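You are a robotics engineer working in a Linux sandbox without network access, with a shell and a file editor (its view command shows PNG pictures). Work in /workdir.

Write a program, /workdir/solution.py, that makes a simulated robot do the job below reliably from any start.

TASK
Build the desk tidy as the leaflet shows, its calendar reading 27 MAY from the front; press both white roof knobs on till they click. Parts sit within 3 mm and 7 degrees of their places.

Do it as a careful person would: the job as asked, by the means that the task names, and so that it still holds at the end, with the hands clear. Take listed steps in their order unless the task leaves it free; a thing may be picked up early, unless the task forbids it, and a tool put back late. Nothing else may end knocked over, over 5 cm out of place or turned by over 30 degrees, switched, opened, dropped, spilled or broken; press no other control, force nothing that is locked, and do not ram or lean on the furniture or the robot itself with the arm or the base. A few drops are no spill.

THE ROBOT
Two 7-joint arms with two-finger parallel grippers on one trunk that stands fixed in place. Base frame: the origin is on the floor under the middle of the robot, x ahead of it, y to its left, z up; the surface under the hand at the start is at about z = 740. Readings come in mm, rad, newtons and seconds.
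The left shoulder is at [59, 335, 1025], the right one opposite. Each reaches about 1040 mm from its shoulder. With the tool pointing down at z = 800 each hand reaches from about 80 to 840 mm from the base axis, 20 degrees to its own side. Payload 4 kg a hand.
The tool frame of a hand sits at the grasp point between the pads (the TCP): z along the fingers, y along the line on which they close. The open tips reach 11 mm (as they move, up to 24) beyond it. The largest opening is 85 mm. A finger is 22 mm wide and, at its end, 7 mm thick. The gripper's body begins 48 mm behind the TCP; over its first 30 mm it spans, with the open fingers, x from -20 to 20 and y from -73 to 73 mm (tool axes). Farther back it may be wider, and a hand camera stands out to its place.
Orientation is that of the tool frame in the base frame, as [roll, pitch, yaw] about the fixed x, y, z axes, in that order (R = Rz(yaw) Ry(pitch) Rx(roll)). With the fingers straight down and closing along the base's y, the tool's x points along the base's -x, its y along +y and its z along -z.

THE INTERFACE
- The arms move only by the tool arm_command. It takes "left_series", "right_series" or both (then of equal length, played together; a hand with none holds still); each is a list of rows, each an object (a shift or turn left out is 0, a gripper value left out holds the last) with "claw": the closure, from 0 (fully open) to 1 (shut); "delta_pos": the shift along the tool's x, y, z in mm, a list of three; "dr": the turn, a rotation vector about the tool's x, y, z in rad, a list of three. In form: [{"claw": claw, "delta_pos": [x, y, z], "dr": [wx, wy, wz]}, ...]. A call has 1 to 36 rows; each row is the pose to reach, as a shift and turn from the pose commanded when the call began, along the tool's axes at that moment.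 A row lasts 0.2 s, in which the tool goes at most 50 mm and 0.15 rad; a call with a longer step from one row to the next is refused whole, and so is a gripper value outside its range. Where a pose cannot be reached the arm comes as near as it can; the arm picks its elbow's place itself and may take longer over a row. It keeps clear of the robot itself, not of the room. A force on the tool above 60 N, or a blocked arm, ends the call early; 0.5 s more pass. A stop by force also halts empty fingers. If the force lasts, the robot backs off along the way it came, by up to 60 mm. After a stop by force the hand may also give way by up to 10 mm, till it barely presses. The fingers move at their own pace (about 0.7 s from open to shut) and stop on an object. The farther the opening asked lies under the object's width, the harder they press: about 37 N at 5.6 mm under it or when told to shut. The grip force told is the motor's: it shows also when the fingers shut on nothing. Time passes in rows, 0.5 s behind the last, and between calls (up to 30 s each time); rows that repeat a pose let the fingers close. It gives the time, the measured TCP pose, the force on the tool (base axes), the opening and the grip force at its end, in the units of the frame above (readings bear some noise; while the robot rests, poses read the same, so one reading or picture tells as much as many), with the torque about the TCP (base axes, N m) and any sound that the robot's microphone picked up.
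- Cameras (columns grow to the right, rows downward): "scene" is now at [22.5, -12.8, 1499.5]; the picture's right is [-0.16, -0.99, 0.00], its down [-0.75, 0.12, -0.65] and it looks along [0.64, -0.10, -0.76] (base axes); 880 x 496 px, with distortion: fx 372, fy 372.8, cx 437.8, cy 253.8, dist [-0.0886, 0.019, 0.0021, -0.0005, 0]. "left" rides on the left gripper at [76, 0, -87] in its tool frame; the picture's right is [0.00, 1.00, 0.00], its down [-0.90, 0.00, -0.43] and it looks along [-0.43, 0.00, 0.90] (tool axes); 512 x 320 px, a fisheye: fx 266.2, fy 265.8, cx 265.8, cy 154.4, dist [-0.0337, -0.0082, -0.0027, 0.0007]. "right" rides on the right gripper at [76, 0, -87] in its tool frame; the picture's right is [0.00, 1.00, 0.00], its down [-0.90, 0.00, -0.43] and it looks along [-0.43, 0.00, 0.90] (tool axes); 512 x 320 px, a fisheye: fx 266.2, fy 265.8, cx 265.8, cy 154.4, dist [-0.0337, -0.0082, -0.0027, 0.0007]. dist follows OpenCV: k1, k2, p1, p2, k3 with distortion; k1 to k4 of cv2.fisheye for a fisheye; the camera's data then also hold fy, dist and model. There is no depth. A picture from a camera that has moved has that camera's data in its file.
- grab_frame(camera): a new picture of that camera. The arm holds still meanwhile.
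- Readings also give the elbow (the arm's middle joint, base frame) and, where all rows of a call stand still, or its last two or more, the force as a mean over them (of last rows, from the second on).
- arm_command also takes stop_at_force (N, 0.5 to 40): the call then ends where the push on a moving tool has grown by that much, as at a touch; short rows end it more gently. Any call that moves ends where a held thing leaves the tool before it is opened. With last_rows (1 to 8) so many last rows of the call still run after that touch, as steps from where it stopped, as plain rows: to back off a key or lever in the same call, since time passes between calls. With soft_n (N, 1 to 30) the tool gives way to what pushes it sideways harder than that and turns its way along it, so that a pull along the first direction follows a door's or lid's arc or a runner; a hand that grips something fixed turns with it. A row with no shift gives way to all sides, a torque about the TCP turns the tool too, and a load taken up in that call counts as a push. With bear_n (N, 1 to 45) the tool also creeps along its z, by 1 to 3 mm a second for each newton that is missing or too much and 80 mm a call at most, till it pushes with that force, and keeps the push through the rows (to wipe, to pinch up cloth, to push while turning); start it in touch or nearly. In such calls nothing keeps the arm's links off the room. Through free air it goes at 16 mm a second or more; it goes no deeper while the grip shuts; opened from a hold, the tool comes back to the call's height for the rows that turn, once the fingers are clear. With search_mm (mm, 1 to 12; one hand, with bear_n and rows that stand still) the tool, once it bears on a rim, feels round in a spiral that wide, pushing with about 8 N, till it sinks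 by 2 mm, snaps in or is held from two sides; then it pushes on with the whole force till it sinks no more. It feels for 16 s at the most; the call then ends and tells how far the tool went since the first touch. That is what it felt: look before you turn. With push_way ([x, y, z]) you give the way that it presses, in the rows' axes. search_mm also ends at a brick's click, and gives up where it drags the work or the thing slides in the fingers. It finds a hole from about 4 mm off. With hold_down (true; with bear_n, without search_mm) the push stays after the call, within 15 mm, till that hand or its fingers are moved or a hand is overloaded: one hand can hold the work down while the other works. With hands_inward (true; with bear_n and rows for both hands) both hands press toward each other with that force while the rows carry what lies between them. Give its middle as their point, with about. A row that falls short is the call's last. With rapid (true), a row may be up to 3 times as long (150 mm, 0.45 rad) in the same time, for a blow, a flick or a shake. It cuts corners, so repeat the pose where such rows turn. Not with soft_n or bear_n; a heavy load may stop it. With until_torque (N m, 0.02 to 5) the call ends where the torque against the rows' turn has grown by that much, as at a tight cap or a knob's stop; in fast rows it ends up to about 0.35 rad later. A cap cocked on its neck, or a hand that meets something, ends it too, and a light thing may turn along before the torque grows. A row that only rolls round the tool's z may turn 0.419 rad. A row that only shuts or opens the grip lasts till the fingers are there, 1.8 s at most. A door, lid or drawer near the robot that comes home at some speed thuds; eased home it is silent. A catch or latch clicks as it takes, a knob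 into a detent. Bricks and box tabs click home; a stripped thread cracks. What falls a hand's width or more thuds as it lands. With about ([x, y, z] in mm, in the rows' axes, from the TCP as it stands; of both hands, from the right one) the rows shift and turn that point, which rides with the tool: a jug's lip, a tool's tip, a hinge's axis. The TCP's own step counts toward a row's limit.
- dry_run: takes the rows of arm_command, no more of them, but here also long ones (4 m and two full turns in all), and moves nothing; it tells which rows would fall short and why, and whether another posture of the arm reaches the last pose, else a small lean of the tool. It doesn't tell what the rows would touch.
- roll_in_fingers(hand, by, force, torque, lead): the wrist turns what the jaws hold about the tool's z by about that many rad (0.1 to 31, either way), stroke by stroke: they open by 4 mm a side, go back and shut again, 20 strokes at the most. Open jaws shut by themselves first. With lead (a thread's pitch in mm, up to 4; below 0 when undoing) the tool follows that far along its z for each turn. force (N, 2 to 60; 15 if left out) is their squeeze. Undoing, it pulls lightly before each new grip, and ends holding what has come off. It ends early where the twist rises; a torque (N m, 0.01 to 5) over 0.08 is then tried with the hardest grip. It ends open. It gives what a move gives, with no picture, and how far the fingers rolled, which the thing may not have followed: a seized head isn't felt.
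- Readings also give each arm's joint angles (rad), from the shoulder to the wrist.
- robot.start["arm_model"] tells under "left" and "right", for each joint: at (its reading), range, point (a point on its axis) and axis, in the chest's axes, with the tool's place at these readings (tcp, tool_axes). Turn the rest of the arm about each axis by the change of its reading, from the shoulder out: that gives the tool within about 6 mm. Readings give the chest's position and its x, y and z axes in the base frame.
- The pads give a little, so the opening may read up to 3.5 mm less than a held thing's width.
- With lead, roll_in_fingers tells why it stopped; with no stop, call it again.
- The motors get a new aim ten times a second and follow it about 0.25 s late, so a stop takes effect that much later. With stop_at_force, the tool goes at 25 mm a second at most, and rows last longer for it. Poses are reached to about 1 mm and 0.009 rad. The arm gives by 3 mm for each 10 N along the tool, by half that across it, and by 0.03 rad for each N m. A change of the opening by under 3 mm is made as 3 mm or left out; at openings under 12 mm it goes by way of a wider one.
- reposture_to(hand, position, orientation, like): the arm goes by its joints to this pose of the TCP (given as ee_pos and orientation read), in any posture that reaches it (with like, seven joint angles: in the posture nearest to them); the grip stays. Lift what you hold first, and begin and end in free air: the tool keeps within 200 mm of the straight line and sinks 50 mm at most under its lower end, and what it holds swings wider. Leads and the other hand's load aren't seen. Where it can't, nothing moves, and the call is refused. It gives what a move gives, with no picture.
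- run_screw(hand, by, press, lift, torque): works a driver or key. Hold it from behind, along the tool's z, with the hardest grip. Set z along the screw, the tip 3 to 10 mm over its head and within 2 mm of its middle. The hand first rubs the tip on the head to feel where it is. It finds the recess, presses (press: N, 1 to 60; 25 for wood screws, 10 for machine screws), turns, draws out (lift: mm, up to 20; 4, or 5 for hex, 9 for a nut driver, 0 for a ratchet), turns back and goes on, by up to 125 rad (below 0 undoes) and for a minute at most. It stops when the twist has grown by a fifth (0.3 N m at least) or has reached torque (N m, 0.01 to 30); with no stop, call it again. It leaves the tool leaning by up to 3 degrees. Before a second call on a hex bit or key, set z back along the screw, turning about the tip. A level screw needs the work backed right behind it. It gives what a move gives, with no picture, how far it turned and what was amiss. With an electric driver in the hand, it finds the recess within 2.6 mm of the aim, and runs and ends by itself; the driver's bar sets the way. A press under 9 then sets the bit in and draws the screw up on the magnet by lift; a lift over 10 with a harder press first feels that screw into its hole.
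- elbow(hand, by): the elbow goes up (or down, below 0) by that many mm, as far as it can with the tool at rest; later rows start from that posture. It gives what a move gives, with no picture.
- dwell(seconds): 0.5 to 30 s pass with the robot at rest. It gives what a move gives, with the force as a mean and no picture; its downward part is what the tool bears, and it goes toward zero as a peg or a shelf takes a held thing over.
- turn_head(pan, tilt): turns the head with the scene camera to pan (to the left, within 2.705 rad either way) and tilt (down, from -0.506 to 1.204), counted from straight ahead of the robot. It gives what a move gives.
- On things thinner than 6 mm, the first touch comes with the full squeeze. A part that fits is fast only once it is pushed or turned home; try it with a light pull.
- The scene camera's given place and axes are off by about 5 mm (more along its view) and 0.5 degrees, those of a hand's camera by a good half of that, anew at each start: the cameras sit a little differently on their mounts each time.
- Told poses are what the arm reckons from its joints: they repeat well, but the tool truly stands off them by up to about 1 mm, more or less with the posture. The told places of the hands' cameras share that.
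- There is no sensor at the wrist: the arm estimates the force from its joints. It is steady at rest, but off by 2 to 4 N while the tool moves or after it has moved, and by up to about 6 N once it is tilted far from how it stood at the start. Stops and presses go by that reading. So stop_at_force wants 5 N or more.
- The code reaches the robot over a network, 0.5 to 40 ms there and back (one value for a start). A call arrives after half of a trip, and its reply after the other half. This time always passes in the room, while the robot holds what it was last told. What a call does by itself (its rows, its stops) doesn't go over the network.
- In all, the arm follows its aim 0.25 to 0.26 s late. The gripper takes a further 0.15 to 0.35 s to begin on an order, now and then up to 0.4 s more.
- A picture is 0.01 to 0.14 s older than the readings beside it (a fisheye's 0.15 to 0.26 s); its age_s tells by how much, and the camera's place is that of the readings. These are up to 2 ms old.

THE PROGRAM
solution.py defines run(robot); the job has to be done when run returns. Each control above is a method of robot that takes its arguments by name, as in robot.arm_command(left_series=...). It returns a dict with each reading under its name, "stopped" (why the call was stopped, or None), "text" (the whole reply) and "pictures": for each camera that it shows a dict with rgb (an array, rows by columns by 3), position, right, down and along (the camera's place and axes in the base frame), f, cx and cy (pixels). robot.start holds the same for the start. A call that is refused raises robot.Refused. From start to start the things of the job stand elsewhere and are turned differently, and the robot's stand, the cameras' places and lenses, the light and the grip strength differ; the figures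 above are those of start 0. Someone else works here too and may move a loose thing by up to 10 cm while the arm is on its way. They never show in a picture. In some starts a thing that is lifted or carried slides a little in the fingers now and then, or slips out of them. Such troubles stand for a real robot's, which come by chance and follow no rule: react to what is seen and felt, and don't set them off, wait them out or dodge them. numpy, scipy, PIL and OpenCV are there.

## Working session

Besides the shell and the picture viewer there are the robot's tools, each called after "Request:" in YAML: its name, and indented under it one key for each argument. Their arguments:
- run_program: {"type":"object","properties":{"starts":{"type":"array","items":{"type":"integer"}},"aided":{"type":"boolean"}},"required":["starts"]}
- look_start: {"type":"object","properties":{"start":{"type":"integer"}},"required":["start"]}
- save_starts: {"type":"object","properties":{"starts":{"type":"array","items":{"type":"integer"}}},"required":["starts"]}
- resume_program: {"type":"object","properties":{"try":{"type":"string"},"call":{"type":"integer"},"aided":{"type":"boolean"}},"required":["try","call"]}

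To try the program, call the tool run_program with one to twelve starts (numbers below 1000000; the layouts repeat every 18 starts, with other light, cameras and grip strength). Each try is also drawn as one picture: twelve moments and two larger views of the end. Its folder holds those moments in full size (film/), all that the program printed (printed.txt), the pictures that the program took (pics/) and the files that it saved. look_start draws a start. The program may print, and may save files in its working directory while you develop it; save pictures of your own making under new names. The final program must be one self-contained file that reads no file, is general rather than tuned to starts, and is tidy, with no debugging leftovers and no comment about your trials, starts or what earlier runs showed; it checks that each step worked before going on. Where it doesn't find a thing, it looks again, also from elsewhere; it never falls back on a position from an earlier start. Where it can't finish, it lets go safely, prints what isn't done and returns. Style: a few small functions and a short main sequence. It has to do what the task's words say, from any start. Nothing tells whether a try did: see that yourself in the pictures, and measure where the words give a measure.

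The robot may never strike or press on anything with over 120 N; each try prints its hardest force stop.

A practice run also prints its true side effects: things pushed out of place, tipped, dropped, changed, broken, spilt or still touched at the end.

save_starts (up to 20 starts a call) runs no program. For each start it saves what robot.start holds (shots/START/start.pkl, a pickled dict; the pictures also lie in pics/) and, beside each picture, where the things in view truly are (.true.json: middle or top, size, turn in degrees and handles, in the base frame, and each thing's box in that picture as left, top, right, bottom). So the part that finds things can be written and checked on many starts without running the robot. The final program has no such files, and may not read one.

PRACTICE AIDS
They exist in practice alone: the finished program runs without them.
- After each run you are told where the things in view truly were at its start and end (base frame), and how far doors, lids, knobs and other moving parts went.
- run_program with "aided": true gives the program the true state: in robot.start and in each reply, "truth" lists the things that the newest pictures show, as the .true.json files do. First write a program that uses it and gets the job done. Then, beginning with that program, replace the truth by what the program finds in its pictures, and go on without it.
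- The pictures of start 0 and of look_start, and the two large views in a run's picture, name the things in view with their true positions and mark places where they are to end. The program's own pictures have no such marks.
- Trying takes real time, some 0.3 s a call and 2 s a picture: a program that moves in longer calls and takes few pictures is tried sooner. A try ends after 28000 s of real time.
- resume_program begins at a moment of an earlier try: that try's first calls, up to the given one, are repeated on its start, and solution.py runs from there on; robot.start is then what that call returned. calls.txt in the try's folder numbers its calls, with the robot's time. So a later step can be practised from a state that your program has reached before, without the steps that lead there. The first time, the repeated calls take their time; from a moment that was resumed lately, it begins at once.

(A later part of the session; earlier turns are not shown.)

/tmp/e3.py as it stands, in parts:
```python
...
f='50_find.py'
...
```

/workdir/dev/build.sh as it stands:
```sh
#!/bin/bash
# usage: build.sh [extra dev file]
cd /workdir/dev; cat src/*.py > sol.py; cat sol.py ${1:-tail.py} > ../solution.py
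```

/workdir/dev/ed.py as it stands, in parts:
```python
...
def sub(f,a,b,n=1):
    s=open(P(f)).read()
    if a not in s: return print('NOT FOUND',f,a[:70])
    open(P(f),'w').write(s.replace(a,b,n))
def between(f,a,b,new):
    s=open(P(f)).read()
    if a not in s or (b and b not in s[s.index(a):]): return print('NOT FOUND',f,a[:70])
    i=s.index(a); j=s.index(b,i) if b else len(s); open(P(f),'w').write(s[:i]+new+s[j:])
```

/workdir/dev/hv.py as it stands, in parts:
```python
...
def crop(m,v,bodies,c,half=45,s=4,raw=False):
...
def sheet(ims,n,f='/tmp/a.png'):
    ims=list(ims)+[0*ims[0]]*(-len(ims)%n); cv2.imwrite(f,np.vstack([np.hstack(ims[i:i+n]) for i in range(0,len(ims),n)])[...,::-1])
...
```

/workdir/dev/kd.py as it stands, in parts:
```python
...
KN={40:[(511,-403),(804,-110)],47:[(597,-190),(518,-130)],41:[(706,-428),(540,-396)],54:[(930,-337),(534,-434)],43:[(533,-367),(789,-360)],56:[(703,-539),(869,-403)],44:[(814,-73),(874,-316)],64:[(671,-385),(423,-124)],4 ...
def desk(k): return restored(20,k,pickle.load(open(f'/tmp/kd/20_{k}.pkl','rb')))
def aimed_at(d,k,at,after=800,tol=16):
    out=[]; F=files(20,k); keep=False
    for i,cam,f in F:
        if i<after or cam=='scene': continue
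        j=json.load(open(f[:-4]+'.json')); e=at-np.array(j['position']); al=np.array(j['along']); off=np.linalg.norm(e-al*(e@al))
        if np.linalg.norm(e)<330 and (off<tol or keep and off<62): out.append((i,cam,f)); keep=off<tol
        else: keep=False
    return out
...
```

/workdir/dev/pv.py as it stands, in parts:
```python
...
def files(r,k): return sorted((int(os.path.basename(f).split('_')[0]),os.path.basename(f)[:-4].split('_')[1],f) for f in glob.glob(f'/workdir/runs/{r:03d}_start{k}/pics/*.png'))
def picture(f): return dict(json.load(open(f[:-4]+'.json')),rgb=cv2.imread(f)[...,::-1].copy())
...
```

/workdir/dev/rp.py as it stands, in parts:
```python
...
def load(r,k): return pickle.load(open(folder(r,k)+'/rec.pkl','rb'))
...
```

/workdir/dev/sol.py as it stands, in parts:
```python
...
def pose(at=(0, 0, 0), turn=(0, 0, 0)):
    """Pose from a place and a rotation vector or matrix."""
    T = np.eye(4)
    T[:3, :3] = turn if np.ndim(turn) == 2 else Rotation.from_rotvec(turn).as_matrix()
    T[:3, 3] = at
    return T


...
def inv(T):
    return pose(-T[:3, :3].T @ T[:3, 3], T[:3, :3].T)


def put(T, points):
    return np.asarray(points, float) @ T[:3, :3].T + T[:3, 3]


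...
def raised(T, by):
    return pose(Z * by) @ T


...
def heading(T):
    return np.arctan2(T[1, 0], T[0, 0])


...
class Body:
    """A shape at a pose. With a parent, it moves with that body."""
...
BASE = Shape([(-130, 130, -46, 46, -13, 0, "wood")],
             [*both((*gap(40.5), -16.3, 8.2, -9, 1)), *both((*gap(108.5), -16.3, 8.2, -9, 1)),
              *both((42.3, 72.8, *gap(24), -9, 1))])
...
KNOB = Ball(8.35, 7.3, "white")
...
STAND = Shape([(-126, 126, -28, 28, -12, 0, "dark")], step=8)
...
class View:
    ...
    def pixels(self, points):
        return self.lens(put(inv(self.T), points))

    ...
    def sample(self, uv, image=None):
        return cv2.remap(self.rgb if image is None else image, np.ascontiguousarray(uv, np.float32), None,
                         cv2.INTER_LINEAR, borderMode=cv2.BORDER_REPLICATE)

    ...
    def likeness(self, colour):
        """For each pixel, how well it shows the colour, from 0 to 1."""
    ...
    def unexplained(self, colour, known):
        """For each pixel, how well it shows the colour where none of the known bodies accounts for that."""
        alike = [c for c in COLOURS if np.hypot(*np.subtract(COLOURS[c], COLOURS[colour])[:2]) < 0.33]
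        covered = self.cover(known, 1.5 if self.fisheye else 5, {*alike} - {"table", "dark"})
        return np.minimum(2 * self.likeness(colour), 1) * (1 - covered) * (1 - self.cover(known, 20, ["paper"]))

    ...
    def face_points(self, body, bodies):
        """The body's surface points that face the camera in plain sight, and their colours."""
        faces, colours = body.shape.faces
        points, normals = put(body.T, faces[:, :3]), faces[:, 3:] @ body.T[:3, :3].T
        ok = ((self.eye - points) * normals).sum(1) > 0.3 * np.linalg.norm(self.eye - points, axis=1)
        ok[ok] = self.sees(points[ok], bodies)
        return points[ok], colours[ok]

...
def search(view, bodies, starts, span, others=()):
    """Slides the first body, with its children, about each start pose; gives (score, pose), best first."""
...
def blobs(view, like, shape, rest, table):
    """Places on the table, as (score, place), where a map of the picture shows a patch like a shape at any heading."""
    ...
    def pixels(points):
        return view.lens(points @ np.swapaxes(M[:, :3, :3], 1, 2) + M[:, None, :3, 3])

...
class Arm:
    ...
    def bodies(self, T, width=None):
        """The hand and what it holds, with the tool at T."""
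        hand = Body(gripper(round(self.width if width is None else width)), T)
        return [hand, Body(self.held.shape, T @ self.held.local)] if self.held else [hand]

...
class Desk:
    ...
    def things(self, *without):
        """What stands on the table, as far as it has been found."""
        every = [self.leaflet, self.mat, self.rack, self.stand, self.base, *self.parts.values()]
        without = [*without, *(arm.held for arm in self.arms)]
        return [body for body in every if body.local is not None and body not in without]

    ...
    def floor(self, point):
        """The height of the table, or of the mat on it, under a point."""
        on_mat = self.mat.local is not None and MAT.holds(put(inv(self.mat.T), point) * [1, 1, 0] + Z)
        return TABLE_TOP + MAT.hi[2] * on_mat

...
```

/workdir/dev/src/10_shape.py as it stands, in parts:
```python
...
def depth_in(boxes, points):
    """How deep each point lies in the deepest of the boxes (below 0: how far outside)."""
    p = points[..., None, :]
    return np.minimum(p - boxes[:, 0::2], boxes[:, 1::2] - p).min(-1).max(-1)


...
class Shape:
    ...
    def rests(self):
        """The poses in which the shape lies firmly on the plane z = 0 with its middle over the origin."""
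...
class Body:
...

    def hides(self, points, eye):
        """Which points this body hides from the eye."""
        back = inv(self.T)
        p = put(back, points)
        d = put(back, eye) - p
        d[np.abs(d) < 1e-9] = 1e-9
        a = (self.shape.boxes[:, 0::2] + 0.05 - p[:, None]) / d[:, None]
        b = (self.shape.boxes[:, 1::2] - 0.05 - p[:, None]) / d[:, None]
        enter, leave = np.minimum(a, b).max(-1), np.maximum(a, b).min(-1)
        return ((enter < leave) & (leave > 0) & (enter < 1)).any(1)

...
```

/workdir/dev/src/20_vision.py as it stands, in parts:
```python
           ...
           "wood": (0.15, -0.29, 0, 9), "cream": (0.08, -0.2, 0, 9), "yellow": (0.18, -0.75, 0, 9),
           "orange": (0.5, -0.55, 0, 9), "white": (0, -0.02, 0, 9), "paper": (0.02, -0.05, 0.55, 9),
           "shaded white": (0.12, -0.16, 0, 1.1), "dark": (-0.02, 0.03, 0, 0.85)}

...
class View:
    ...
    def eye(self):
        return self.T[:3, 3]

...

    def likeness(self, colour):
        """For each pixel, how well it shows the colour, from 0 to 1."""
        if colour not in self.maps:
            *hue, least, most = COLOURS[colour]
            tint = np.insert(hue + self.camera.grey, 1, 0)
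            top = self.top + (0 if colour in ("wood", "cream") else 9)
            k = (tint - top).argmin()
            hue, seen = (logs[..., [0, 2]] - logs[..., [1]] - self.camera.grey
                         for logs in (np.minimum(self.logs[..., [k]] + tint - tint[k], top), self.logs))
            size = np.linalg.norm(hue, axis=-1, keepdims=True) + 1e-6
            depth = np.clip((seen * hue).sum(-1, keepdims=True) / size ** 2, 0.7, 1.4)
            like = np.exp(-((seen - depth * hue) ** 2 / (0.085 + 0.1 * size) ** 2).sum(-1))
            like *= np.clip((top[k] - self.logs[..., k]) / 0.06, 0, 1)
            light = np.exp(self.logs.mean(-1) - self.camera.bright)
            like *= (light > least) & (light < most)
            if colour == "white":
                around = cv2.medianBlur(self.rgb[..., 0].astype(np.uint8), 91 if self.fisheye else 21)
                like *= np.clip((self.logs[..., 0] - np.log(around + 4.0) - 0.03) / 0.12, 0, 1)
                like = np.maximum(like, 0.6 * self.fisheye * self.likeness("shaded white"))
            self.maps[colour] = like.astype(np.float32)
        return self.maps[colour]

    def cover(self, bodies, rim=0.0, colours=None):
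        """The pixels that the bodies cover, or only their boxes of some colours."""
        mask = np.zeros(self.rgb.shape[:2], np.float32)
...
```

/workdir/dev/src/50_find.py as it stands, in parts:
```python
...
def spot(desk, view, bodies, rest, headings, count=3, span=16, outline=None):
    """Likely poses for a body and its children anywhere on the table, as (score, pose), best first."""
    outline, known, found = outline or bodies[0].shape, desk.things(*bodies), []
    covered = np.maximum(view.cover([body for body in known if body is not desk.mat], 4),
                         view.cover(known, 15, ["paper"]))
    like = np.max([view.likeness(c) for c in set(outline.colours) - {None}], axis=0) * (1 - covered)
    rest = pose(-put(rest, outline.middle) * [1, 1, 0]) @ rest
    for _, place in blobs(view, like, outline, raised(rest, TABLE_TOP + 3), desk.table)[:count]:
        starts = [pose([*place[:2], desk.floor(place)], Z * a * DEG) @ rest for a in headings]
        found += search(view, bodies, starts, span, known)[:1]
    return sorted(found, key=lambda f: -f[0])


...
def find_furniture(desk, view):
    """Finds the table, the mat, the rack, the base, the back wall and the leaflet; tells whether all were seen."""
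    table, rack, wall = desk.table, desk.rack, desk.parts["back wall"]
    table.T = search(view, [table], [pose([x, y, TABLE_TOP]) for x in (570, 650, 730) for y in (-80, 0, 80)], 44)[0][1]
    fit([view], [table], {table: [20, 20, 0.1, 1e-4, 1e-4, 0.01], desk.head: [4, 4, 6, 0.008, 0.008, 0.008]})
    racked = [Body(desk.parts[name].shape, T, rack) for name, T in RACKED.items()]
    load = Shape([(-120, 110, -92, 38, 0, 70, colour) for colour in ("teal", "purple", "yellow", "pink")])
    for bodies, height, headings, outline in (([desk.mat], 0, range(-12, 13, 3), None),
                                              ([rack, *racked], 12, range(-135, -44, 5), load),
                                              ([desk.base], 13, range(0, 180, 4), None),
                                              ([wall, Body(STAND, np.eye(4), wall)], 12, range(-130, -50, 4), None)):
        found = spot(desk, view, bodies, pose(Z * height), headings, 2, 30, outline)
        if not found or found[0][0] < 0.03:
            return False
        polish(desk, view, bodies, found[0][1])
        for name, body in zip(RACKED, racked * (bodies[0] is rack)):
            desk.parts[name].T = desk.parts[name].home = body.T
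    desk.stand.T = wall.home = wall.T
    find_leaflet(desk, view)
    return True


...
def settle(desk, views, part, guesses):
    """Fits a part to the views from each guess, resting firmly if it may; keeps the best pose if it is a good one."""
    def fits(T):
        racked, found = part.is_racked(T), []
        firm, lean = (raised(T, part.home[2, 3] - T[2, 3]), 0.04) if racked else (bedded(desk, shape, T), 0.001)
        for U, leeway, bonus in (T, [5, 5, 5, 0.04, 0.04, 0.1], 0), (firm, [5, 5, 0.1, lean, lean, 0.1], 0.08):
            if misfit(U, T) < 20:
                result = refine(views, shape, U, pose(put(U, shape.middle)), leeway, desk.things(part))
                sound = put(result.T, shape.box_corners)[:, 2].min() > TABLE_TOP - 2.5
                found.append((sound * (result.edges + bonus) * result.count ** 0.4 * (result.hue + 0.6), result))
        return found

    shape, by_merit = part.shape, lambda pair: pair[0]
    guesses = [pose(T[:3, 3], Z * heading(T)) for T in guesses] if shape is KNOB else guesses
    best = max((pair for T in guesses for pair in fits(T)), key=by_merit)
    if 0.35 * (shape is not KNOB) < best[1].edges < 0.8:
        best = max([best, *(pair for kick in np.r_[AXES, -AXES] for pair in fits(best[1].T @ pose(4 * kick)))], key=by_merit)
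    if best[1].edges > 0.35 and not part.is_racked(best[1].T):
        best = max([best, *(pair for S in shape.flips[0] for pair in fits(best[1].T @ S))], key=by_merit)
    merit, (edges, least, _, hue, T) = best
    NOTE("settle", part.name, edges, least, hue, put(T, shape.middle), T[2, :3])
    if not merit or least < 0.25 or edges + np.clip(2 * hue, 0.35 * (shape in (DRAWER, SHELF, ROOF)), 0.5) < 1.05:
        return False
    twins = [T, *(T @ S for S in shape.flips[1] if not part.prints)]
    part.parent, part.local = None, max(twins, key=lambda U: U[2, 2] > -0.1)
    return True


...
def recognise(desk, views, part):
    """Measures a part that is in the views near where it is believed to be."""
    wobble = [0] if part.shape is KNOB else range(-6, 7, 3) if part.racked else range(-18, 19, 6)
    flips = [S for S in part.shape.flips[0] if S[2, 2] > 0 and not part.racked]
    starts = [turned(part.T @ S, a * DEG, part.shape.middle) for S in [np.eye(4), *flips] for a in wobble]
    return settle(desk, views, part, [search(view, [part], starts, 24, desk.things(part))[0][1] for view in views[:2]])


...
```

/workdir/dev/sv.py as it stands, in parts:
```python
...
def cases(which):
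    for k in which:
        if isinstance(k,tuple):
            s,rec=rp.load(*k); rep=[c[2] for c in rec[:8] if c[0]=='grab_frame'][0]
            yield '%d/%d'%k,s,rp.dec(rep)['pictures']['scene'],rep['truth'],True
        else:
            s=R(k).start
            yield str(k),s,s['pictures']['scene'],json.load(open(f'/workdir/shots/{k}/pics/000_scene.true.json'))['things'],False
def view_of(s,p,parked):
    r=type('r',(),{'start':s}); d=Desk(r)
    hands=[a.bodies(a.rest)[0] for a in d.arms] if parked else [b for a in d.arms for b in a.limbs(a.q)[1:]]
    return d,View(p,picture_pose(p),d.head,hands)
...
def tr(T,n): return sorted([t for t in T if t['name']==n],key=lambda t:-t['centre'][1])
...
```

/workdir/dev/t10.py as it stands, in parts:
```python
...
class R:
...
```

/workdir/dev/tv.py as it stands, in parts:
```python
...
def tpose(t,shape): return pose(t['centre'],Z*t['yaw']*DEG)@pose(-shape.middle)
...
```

Request:
save_starts:
  starts: [220,221,222,223,224,225,226,227,228,229,230,231,232,233,234,235,236,237,238,239]

```text
shots/220: start.pkl, pics/000_scene.true.json, pics/000_right.true.json, pics/000_left.true.json
shots/221: start.pkl, pics/000_scene.true.json, pics/000_right.true.json, pics/000_left.true.json
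shots/222: start.pkl, pics/000_scene.true.json, pics/000_right.true.json, pics/000_left.true.json
shots/223: start.pkl, pics/000_scene.true.json, pics/000_right.true.json, pics/000_left.true.json
shots/224: start.pkl, pics/000_scene.true.json, pics/000_right.true.json, pics/000_left.true.json
shots/225: start.pkl, pics/000_scene.true.json, pics/000_right.true.json, pics/000_left.true.json
shots/226: start.pkl, pics/000_scene.true.json, pics/000_right.true.json, pics/000_left.true.json
shots/227: start.pkl, pics/000_scene.true.json, pics/000_right.true.json, pics/000_left.true.json
shots/228: start.pkl, pics/000_scene.true.json, pics/000_right.true.json, pics/000_left.true.json
shots/229: start.pkl, pics/000_scene.true.json, pics/000_right.true.json, pics/000_left.true.json
shots/230: start.pkl, pics/000_scene.true.json, pics/000_right.true.json, pics/000_left.true.json
shots/231: start.pkl, pics/000_scene.true.json, pics/000_right.true.json, pics/000_left.true.json
shots/232: start.pkl, pics/000_scene.true.json, pics/000_right.true.json, pics/000_left.true.json
shots/233: start.pkl, pics/000_scene.true.json, pics/000_right.true.json, pics/000_left.true.json
shots/234: start.pkl, pics/000_scene.true.json, pics/000_right.true.json, pics/000_left.true.json
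shots/235: start.pkl, pics/000_scene.true.json, pics/000_right.true.json, pics/000_left.true.json
shots/236: start.pkl, pics/000_scene.true.json, pics/000_right.true.json, pics/000_left.true.json
shots/237: start.pkl, pics/000_scene.true.json, pics/000_right.true.json, pics/000_left.true.json
shots/238: start.pkl, pics/000_scene.true.json, pics/000_right.true.json, pics/000_left.true.json
shots/239: start.pkl, pics/000_scene.true.json, pics/000_right.true.json, pics/000_left.true.json
```

Request:
save_starts:
  starts: [240,241,242,243,244,245,246,247,248,249,250,251,252,253,254,255,256,257,258,259]

```text
shots/240: start.pkl, pics/000_scene.true.json, pics/000_right.true.json, pics/000_left.true.json
shots/241: start.pkl, pics/000_scene.true.json, pics/000_right.true.json, pics/000_left.true.json
shots/242: start.pkl, pics/000_scene.true.json, pics/000_right.true.json, pics/000_left.true.json
shots/243: start.pkl, pics/000_scene.true.json, pics/000_right.true.json, pics/000_left.true.json
shots/244: start.pkl, pics/000_scene.true.json, pics/000_right.true.json, pics/000_left.true.json
shots/245: start.pkl, pics/000_scene.true.json, pics/000_right.true.json, pics/000_left.true.json
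shots/246: start.pkl, pics/000_scene.true.json, pics/000_right.true.json, pics/000_left.true.json
shots/247: start.pkl, pics/000_scene.true.json, pics/000_right.true.json, pics/000_left.true.json
shots/248: start.pkl, pics/000_scene.true.json, pics/000_right.true.json, pics/000_left.true.json
shots/249: start.pkl, pics/000_scene.true.json, pics/000_right.true.json, pics/000_left.true.json
shots/250: start.pkl, pics/000_scene.true.json, pics/000_right.true.json, pics/000_left.true.json
shots/251: start.pkl, pics/000_scene.true.json, pics/000_right.true.json, pics/000_left.true.json
shots/252: start.pkl, pics/000_scene.true.json, pics/000_right.true.json, pics/000_left.true.json
shots/253: start.pkl, pics/000_scene.true.json, pics/000_right.true.json, pics/000_left.true.json
shots/254: start.pkl, pics/000_scene.true.json, pics/000_right.true.json, pics/000_left.true.json
shots/255: start.pkl, pics/000_scene.true.json, pics/000_right.true.json, pics/000_left.true.json
shots/256: start.pkl, pics/000_scene.true.json, pics/000_right.true.json, pics/000_left.true.json
shots/257: start.pkl, pics/000_scene.true.json, pics/000_right.true.json, pics/000_left.true.json
shots/258: start.pkl, pics/000_scene.true.json, pics/000_right.true.json, pics/000_left.true.json
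shots/259: start.pkl, pics/000_scene.true.json, pics/000_right.true.json, pics/000_left.true.json
```

```bash
cd /workdir/dev; cat t10.py; python3 - <<'E'
import cv2,glob,numpy as np,os
r=[]
for p in glob.glob('/workdir/shots/*'):
    im=cv2.imread(p+'/pics/000_scene.png'); r.append(((im.min(2)>238).mean(),os.path.basename(p)))
r.sort(reverse=True); print([(k,round(v,3)) for v,k in r[:30]],len(r))
E
```

```text
from tv import *
import sol
class R:
    def __init__(s,k): s.start=pickle.load(open(f'/workdir/shots/{k}/start.pkl','rb'))
NAMES={'desk tidy base':'base','tidy back wall':'back wall','little drawer':'drawer','calendar shelf':'shelf','green month bar':'green bar','blue month bar':'blue bar','white month bar':'white bar','pink date cube':'pink cube','cream date cube':'cream cube'}
if __name__=='__main__':
  ims=[]
  for k in KS:
    t0=time.time(); D=data(k); d=Desk(R(k)); v=mk(D['scene'][0],d.head); v.own=[a.bodies(a.rest)[0] for a in d.arms]
    ok=find_furniture(d,v); find_loose(d,v)
    print(k,ok,d.table.T[:2,3].round(),twist(d.head.T)[:3].round(),'leaf',(d.leaflet.T[:2,3]-d.table.T[:2,3]).round(),round(heading(d.leaflet.T)/DEG),'rack',(d.parts['left end wall'].middle-truth(D,'end wall')[0]['centre'])[:2].round(),end=' ')
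    for n,m in NAMES.items():
        b=d.base if m=='base' else d.parts[m]; t=truth(D,n)
        if t: print(m[:4],'none' if b.local is None else '%.0f,%.0f'%(np.linalg.norm(b.middle[:2]-t[0]['centre'][:2]),(heading(b.T)/DEG-t[0]['yaw']+45)%90-45),end='; ')
    print([d.parts[n].middle[:2].round().tolist() if d.parts[n].local is not None else None for n in ('roof','cream cube','left knob','right knob')],'%.0fs'%(time.time()-t0))
    ims.append(draw(v,d.things()+[d.table],s=2)[300:750,350:1550])
    pickle.dump({n:b.local for n,b in [*d.parts.items(),*((n,getattr(d,n)) for n in 'table leaflet mat rack stand base'.split())]},open(f'/tmp/lay{k}.pkl','wb'))
  for i in range(3): save(f'/tmp/a{i}.png',grid(ims[4*i:4*i+4],1) if 0 else grid([im[:,200:1100] for im in ims[4*i:4*i+4]],2))
[('127', np.float64(0.174)), ('0', np.float64(0.117)), ('219', np.float64(0.105)), ('205', np.float64(0.097)), ('214', np.float64(0.092)), ('225', np.float64(0.091)), ('133', np.float64(0.09)), ('238', np.float64(0.084)), ('113', np.float64(0.082)), ('54', np.float64(0.081)), ('112', np.float64(0.081)), ('109', np.float64(0.08)), ('228', np.float64(0.074)), ('251', np.float64(0.073)), ('246', np.float64(0.07)), ('224', np.float64(0.065)), ('207', np.float64(0.064)), ('6', np.float64(0.062)), ('211', np.float64(0.061)), ('66', np.float64(0.06)), ('52', np.float64(0.058)), ('134', np.float64(0.058)), ('1', np.float64(0.056)), ('218', np.float64(0.055)), ('202', np.float64(0.054)), ('67', np.float64(0.054)), ('231', np.float64(0.053)), ('17', np.float64(0.052)), ('131', np.float64(0.052)), ('221', np.float64(0.052))] 130
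```

```bash
cd /workdir/dev; cat > t23.py <<'E'
from sv import *
from hv import crop,sheet
import glob,os,pv
out=[]
def allcases():
    yield from cases(sorted(int(os.path.basename(p)) for p in glob.glob('/workdir/shots/*')))
    for k in (40,41,43,44,45,47,52,54,56,64,66,67):
        yield f'20/{k}',R(k).start,pv.picture(f'/workdir/runs/020_start{k}/pics/006_scene.png'),json.load(open(f'/workdir/shots/{k}/pics/000_scene.true.json'))['things'],True
if __name__=='__main__':
  for name,s,p,T,parked in allcases():
    d,v=view_of(s,p,parked); t=tr(T,'desk tidy base')
    if not t: continue
    b=Body(BASE,tpose(t[0],BASE)); pts,_=v.face_points(b,[b])
    if len(pts)<300: continue
    out.append((v.sample(v.pixels(pts)[None],v.likeness('wood')).mean(),name,len(pts),crop(sol,v,[],b.middle,66,2,True)))
  out.sort(key=lambda o:o[0]); print([(round(float(o[0]),2),o[1],o[2]) for o in out[:24]],len(out))
  sheet([o[3] for o in out[:18]],6)
E
rm -f /tmp/a.png; python3 t23.py
```

```text
[(0.23, '20/52', 649), (0.39, '214', 649), (0.58, '20/64', 619), (0.6, '44', 619), (0.6, '224', 619), (0.6, '20/44', 619), (0.62, '20/66', 649), (0.64, '227', 649), (0.7, '133', 649), (0.74, '64', 619), (0.74, '112', 705), (0.74, '10', 619), (0.75, '20/40', 705), (0.75, '5', 705), (0.75, '111', 705), (0.76, '226', 619), (0.76, '127', 649), (0.76, '230', 705), (0.76, '240', 649), (0.76, '129', 705), (0.76, '205', 649), (0.76, '211', 705), (0.77, '14', 705), (0.78, '114', 649)] 142
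```

View /tmp/a.png

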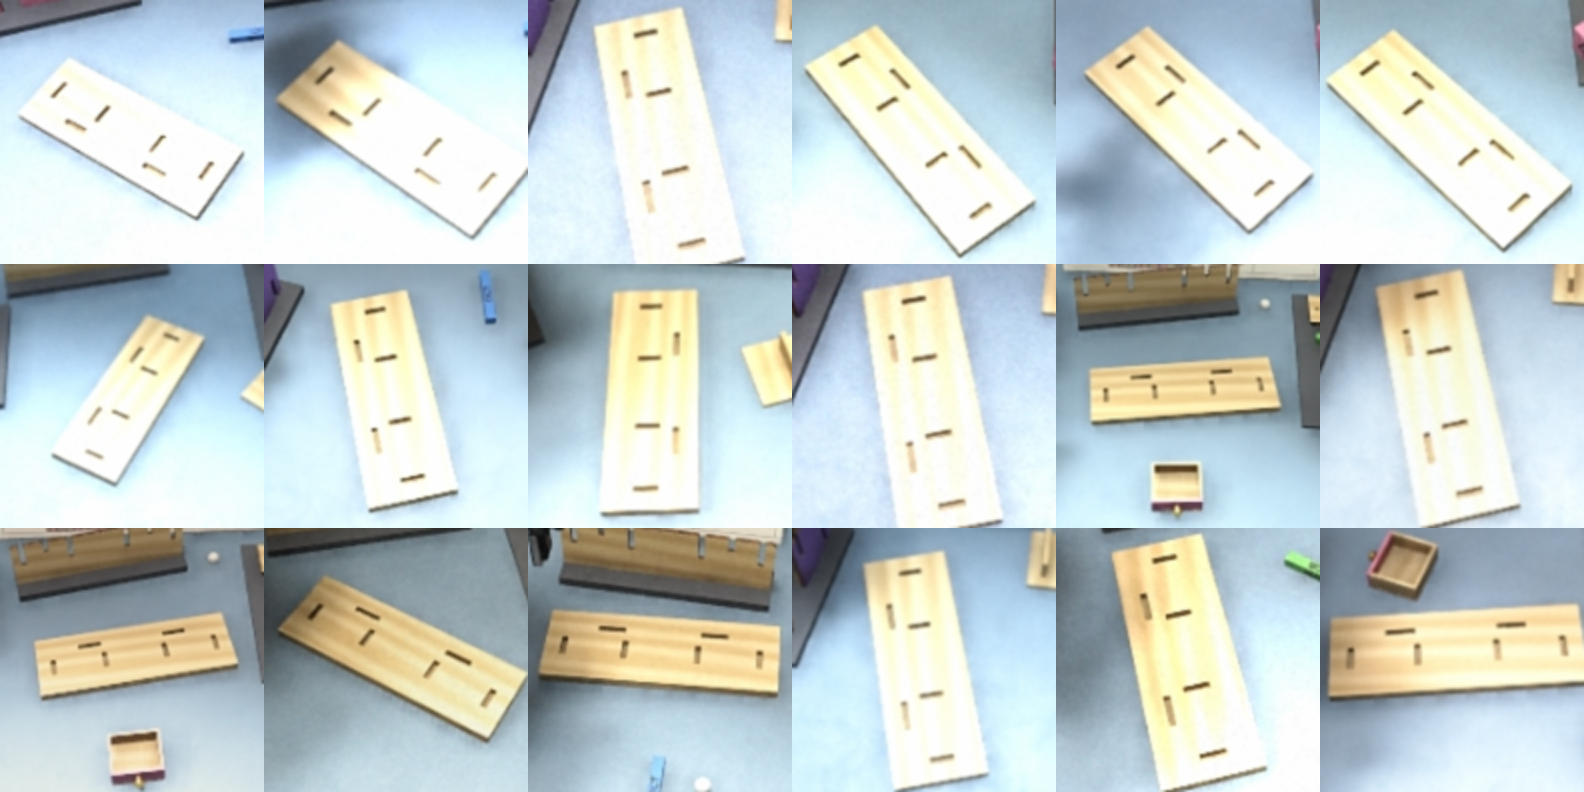

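```bash
cd /workdir/dev; cp -r src src_020; python3 - <<'E'
from ed import *
sub('20_vision.py','''"paper": (0.02, -0.05, 0.55, 9),
           "shaded white": (0.12, -0.16, 0, 1.1), "dark": (-0.02, 0.03, 0, 0.85)}''','''"paper": (0.02, -0.05, 0.55, 9),
           "dark": (-0.02, 0.03, 0, 0.85)}''')
between('20_vision.py','''            if colour == "white":
''','''            self.maps[colour] = like.astype(np.float32)''','''            if colour == "white":
                like *= np.clip((self.above_surroundings(self.logs[..., 0] - 3.1) - 0.03) / 0.12, 0, 1)
                tint = np.exp(-((seen @ [0.8, 0.6]) / 0.15) ** 2) * np.clip((0.45 - seen @ [0.6, -0.8]) / 0.15, 0, 1)
                like = np.maximum(like, 0.8 * tint * np.clip((self.warmth - 0.08) / 0.15, 0, 1))
            if colour == "wood" and not self.fisheye:
                lines = cv2.morphologyEx(self.rgb[..., 2], cv2.MORPH_BLACKHAT, np.ones((9, 9))) > 40
                glare = np.clip((self.logs - self.top + 0.06) / 0.04, 0, 1).min(-1)
                like = np.maximum(like, 0.6 * glare * ndimage.maximum_filter(lines, 21))
''')
sub('20_vision.py','''    def likeness(self, colour):''','''    def above_surroundings(self, level):
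        around = cv2.medianBlur(np.clip(100 * level, 0, 255).astype(np.uint8), 91 if self.fisheye else 21)
        return level - around / np.float32(100)

    @cached_property
    def warmth(self):
        """How much redder and brighter each pixel is than its surroundings; shadows hardly change that."""
        return self.above_surroundings(1.2 * self.logs[..., 0] - self.logs[..., 2])

    def shadowless(self):
        """The same view with its edges taken from the warmth."""
        view = copy.copy(self)
        view.rgb, view.maps = np.dstack([100 + 150 * self.warmth] * 3), {"white": self.likeness("white")}
        return view

    def likeness(self, colour):''')
sub('50_find.py','''                                              ([desk.base], 13, range(0, 180, 4), None),
                                              ([wall, Body(STAND, np.eye(4), wall)], 12, range(-130, -50, 4), None)):''','''                                              ([wall, Body(STAND, np.eye(4), wall)], 12, range(-130, -50, 4), None),
                                              ([desk.base], 13, range(0, 180, 4), None)):''')
E
grep -n "def cover" -A12 src/20_vision.py; cat ed.py
```

```text
139:    def cover(self, bodies, rim=0.0, colours=None):
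140-        """The pixels that the bodies cover, or only their boxes of some colours."""
141-        mask = np.zeros(self.rgb.shape[:2], np.float32)
142-        for body in bodies:
143-            for box, colour in zip(body.shape.boxes + np.tile([-rim, rim], 3), body.shape.colours):
144-                q = put(inv(self.T) @ body.T, np.vstack([p for p, _ in box_lines(box, 50)]))
145-                q = q[q[:, 2] > 0.2 * np.linalg.norm(q, axis=1)]
146-                if len(q) and (colours is None or colour in colours):
147-                    cv2.fillConvexPoly(mask, cv2.convexHull(self.lens(q).round().astype(np.int32)), 1)
148-        return mask
149-
150-    def unexplained(self, colour, known):
151-        """For each pixel, how well it shows the colour where none of the known bodies accounts for that."""
def P(f): return f if f[0]=='/' else '/workdir/dev/'+('src/' if f[0].isdigit() else '')+f
def sub(f,a,b,n=1):
    s=open(P(f)).read()
    if a not in s: return print('NOT FOUND',f,a[:70])
    open(P(f),'w').write(s.replace(a,b,n))
def between(f,a,b,new):
    s=open(P(f)).read()
    if a not in s or (b and b not in s[s.index(a):]): return print('NOT FOUND',f,a[:70])
    i=s.index(a); j=s.index(b,i) if b else len(s); open(P(f),'w').write(s[:i]+new+s[j:])
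```

```bash
cd /workdir/dev; python3 - <<'E'
from ed import *
sub('50_find.py','''    guesses = [pose(T[:3, 3], Z * heading(T)) for T in guesses] if shape is KNOB else guesses
''','''    if shape is KNOB:
        views, guesses = [view.shadowless() for view in views], [pose(T[:3, 3], Z * heading(T)) for T in guesses]
''')
sub('50_find.py','''(firm, [5, 5, 0.1, lean, lean, 0.1], 0.08):''','''(firm, [5, 5, 0.1, lean, lean, 0.1], 0.08 + 0.1 * (shape is KNOB)):''')
sub('50_find.py','''        found += search(view, bodies, starts, span, known)[:1]
    return sorted(found, key=lambda f: -f[0])''','''        score, T = search(view, bodies, starts, span, known)[0]
        if not any(body.is_near(put(T, bodies[0].shape.middle), 4) for body in known if body is not desk.mat):
            found.append((score, T))
    return sorted(found, key=lambda f: -f[0])''')
sub('10_shape.py','''    def hides(self, points, eye):''','''    def is_near(self, point, distance):
        return depth_in(self.shape.boxes, put(inv(self.T), point)) > -distance

    def hides(self, points, eye):''')
E
./build.sh; cat > t24.py <<'E'
from kd import *
log=[]; sol.NOTE=lambda *w: log.append(w)
rng=np.random.default_rng(0)
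for k in list(KN)[int(sys.argv[1])::2]:
    d=desk(k)
    for n,xy in zip(('left knob','right knob'),KN[k]): d.parts[n].local=pose(np.r_[xy,d.floor(np.r_[xy,0])+7.3])
    for n,xy in zip(('left knob','right knob'),KN[k]):
        p=d.parts[n]; T0=p.T; fs=aimed_at(d,k,T0[:3,3])[:10]
        for i in range(0,len(fs)-1,2):
            vs=[view(d,*f[1:]) for f in fs[i:i+2]]; p.T=T0
            ok=recognise(d,vs,p); r=log[-1]
            like=vs[0].unexplained('white',d.things(p)); pk=blobs(vs[0],like,KNOB,raised(KNOB.rests[0],743),d.table)[:3]
            bl=[(round(float(s),2),int(np.linalg.norm((q-T0[:3,3])[:2]))) for s,q in pk]
            p.T=pose([*rng.choice([-45,45],2),0])@T0; bad=recognise(d,vs,p); w=log[-1]; p.T=T0
            print(k,fs[i][0],ok,np.array(r[2:5]),r[5],bl,'| off:',bad,np.array(w[2:5]),flush=True)
E
python3 t24.py 0 > /tmp/e0.txt & python3 t24.py 1 > /tmp/e1.txt; wait; cat /tmp/e0.txt /tmp/e1.txt
```

```text
40 913 True [0.9  0.8  0.74] [ 515.22 -399.53  747.32] [(0.58, 369), (0.29, 11), (0.21, 72)] | off: False [0.05 0.03 0.04]
40 945 True [0.86 0.8  0.74] [ 803.8  -108.04  747.29] [(0.79, 243), (0.67, 125), (0.67, 100)] | off: False [0.28 0.15 0.64]
41 925 True [0.68 0.65 0.66] [ 700.97 -420.44  753.3 ] [(0.71, 99), (0.65, 47), (0.47, 38)] | off: False [0.   0.   0.37]
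41 956 True [0.8  0.78 0.71] [ 538.57 -390.28  753.31] [(0.58, 82), (0.58, 24), (0.56, 66)] | off: False [0.12 0.12 0.  ]
43 871 True [0.95 0.93 0.68] [ 532.26 -360.2   755.89] [(0.43, 11), (0.34, 75), (0.25, 85)] | off: False [0.16 0.15 0.17]
43 902 True [0.91 0.9  0.71] [ 781.55 -357.57  747.31] [(0.62, 97), (0.49, 10), (0.46, 127)] | off: False [0.11 0.1  0.02]
44 864 True [0.66 0.6  0.65] [804.44 -74.8  747.3 ] [(0.78, 85), (0.76, 118), (0.41, 11)] | off: False [0.09 0.05 0.  ]
44 897 True [0.55 0.47 0.66] [ 862.51 -316.87  747.3 ] [(0.5, 8), (0.38, 105), (0.08, 47)] | off: False [0.03 0.   0.04]
45 913 True [0.75 0.57 0.73] [ 444.9  -265.94  747.3 ] [(0.74, 65), (0.64, 98), (0.4, 3)] | off: False [0.06 0.   0.53]
45 947 True [0.78 0.55 0.75] [ 332.83 -172.34  747.3 ] [(0.41, 3), (0.13, 62), (0.09, 94)] | off: False [0. 0. 0.]
47 978 True [0.71 0.6  0.64] [ 595.54 -187.93  753.3 ] [(0.71, 69), (0.69, 186), (0.52, 24)] | off: False [0.23 0.2  0.01]
47 1017 True [0.84 0.72 0.73] [ 517.18 -129.05  747.31] [(0.62, 108), (0.48, 151), (0.33, 7)] | off: False [0.29 0.28 0.14]
54 965 True [0.93 0.85 0.42] [ 928.6  -331.43  747.31] [(0.49, 5), (0.18, 165)] | off: False [0.16 0.   0.  ]
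54 971 True [0.59 0.4  0.4 ] [ 928.37 -331.64  747.3 ] [(0.48, 8), (0.09, 161), (0.03, 32)] | off: False [0.14 0.   0.  ]
54 983 True [1.  1.  0.4] [ 928.58 -331.56  747.3 ] [(0.43, 128), (0.35, 145), (0.32, 3)] | off: False [0.16 0.   0.  ]
54 1270 True [0.76 0.62 0.39] [ 928.3  -331.44  747.29] [(0.42, 5), (0.07, 156), (0.03, 31)] | off: False [0.12 0.   0.  ]
54 1276 True [0.9  0.8  0.44] [ 928.69 -331.53  747.35] [(0.39, 153), (0.37, 122), (0.33, 153)] | off: False [0.06 0.03 0.  ]
56 847 True [0.85 0.82 0.8 ] [ 703.95 -536.37  747.3 ] [(0.39, 2), (0.25, 133), (0.04, 110)] | off: False [0.26 0.25 0.  ]
56 879 True [0.76 0.55 0.61] [ 869.28 -402.55  747.3 ] [(0.54, 4), (0.51, 81), (0.47, 68)] | off: False [0.09 0.   0.01]
64 877 True [0.89 0.8  0.7 ] [ 665.98 -381.04  756.18] [(0.57, 37), (0.45, 247), (0.44, 275)] | off: False [0.25 0.2  0.01]
64 883 False [0.5  0.   0.38] [ 667.53 -380.46  759.94] [(0.8, 72), (0.69, 18), (0.63, 51)] | off: False [0.   0.   0.02]
64 961 False [0.   0.   0.15] [ 683.  -409.   753.3] [(0.82, 45), (0.7, 51), (0.52, 71)] | off: False [0.19 0.05 0.29]
64 1304 True [0.75 0.7  0.87] [ 419.65 -124.07  747.31] [(0.62, 189), (0.59, 159), (0.57, 209)] | off: False [0.25 0.   0.58]
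64 1314 True [0.66 0.38 0.72] [ 421.05 -124.78  747.29] [(0.62, 142), (0.4, 149), (0.37, 7)] | off: False [0.   0.   0.01]
66 894 True [0.86 0.75 0.84] [1041.57 -431.13  747.29] [(0.73, 467), (0.63, 253), (0.63, 259)] | off: False [0. 0. 0.]
66 900 True [0.86 0.75 0.84] [1041.77 -431.07  747.29] [(0.74, 476), (0.64, 253), (0.62, 256)] | off: False [0. 0. 0.]
66 906 True [0.91 0.82 0.84] [1041.81 -431.16  747.29] [(0.74, 467), (0.64, 256), (0.64, 253)] | off: False [0. 0. 0.]
66 912 True [1.   1.   0.86] [1041.7  -430.41  747.31] [(0.56, 6), (0.16, 115)] | off: False [0. 0. 0.]
66 918 True [0.89 0.82 0.85] [1041.83 -431.28  747.3 ] [(0.75, 476), (0.64, 253), (0.63, 256)] | off: False [0.04 0.03 0.01]
```

```bash
cd /workdir/dev; cat > t25.py <<'E'
from kd import *
ims=[]
for k,j,i in ((40,1,945),(41,0,925),(44,0,864),(47,0,978),(64,1,1304),(66,0,894)):
    d=desk(k); f=[f for f in files(20,k) if f[0]==i][0]; v=view(d,*f[1:]); p=d.parts['left knob']; d.parts['right knob'].local=None
    like=v.unexplained('white',d.things(p)); pk=blobs(v,like,KNOB,raised(KNOB.rests[0],743),d.table)[:3]
    im=np.dstack([like*255]*3).astype(np.uint8).copy()
    for s,q in pk: cv2.circle(im,tuple(v.pixels(q[None])[0].astype(int).tolist()),16,(255,0,0),1)
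    ims+=[v.rgb.astype(np.uint8),im]
sheet(ims,4)
E
rm -f /tmp/a.png; python3 t25.py
```

```text
(no output)
```

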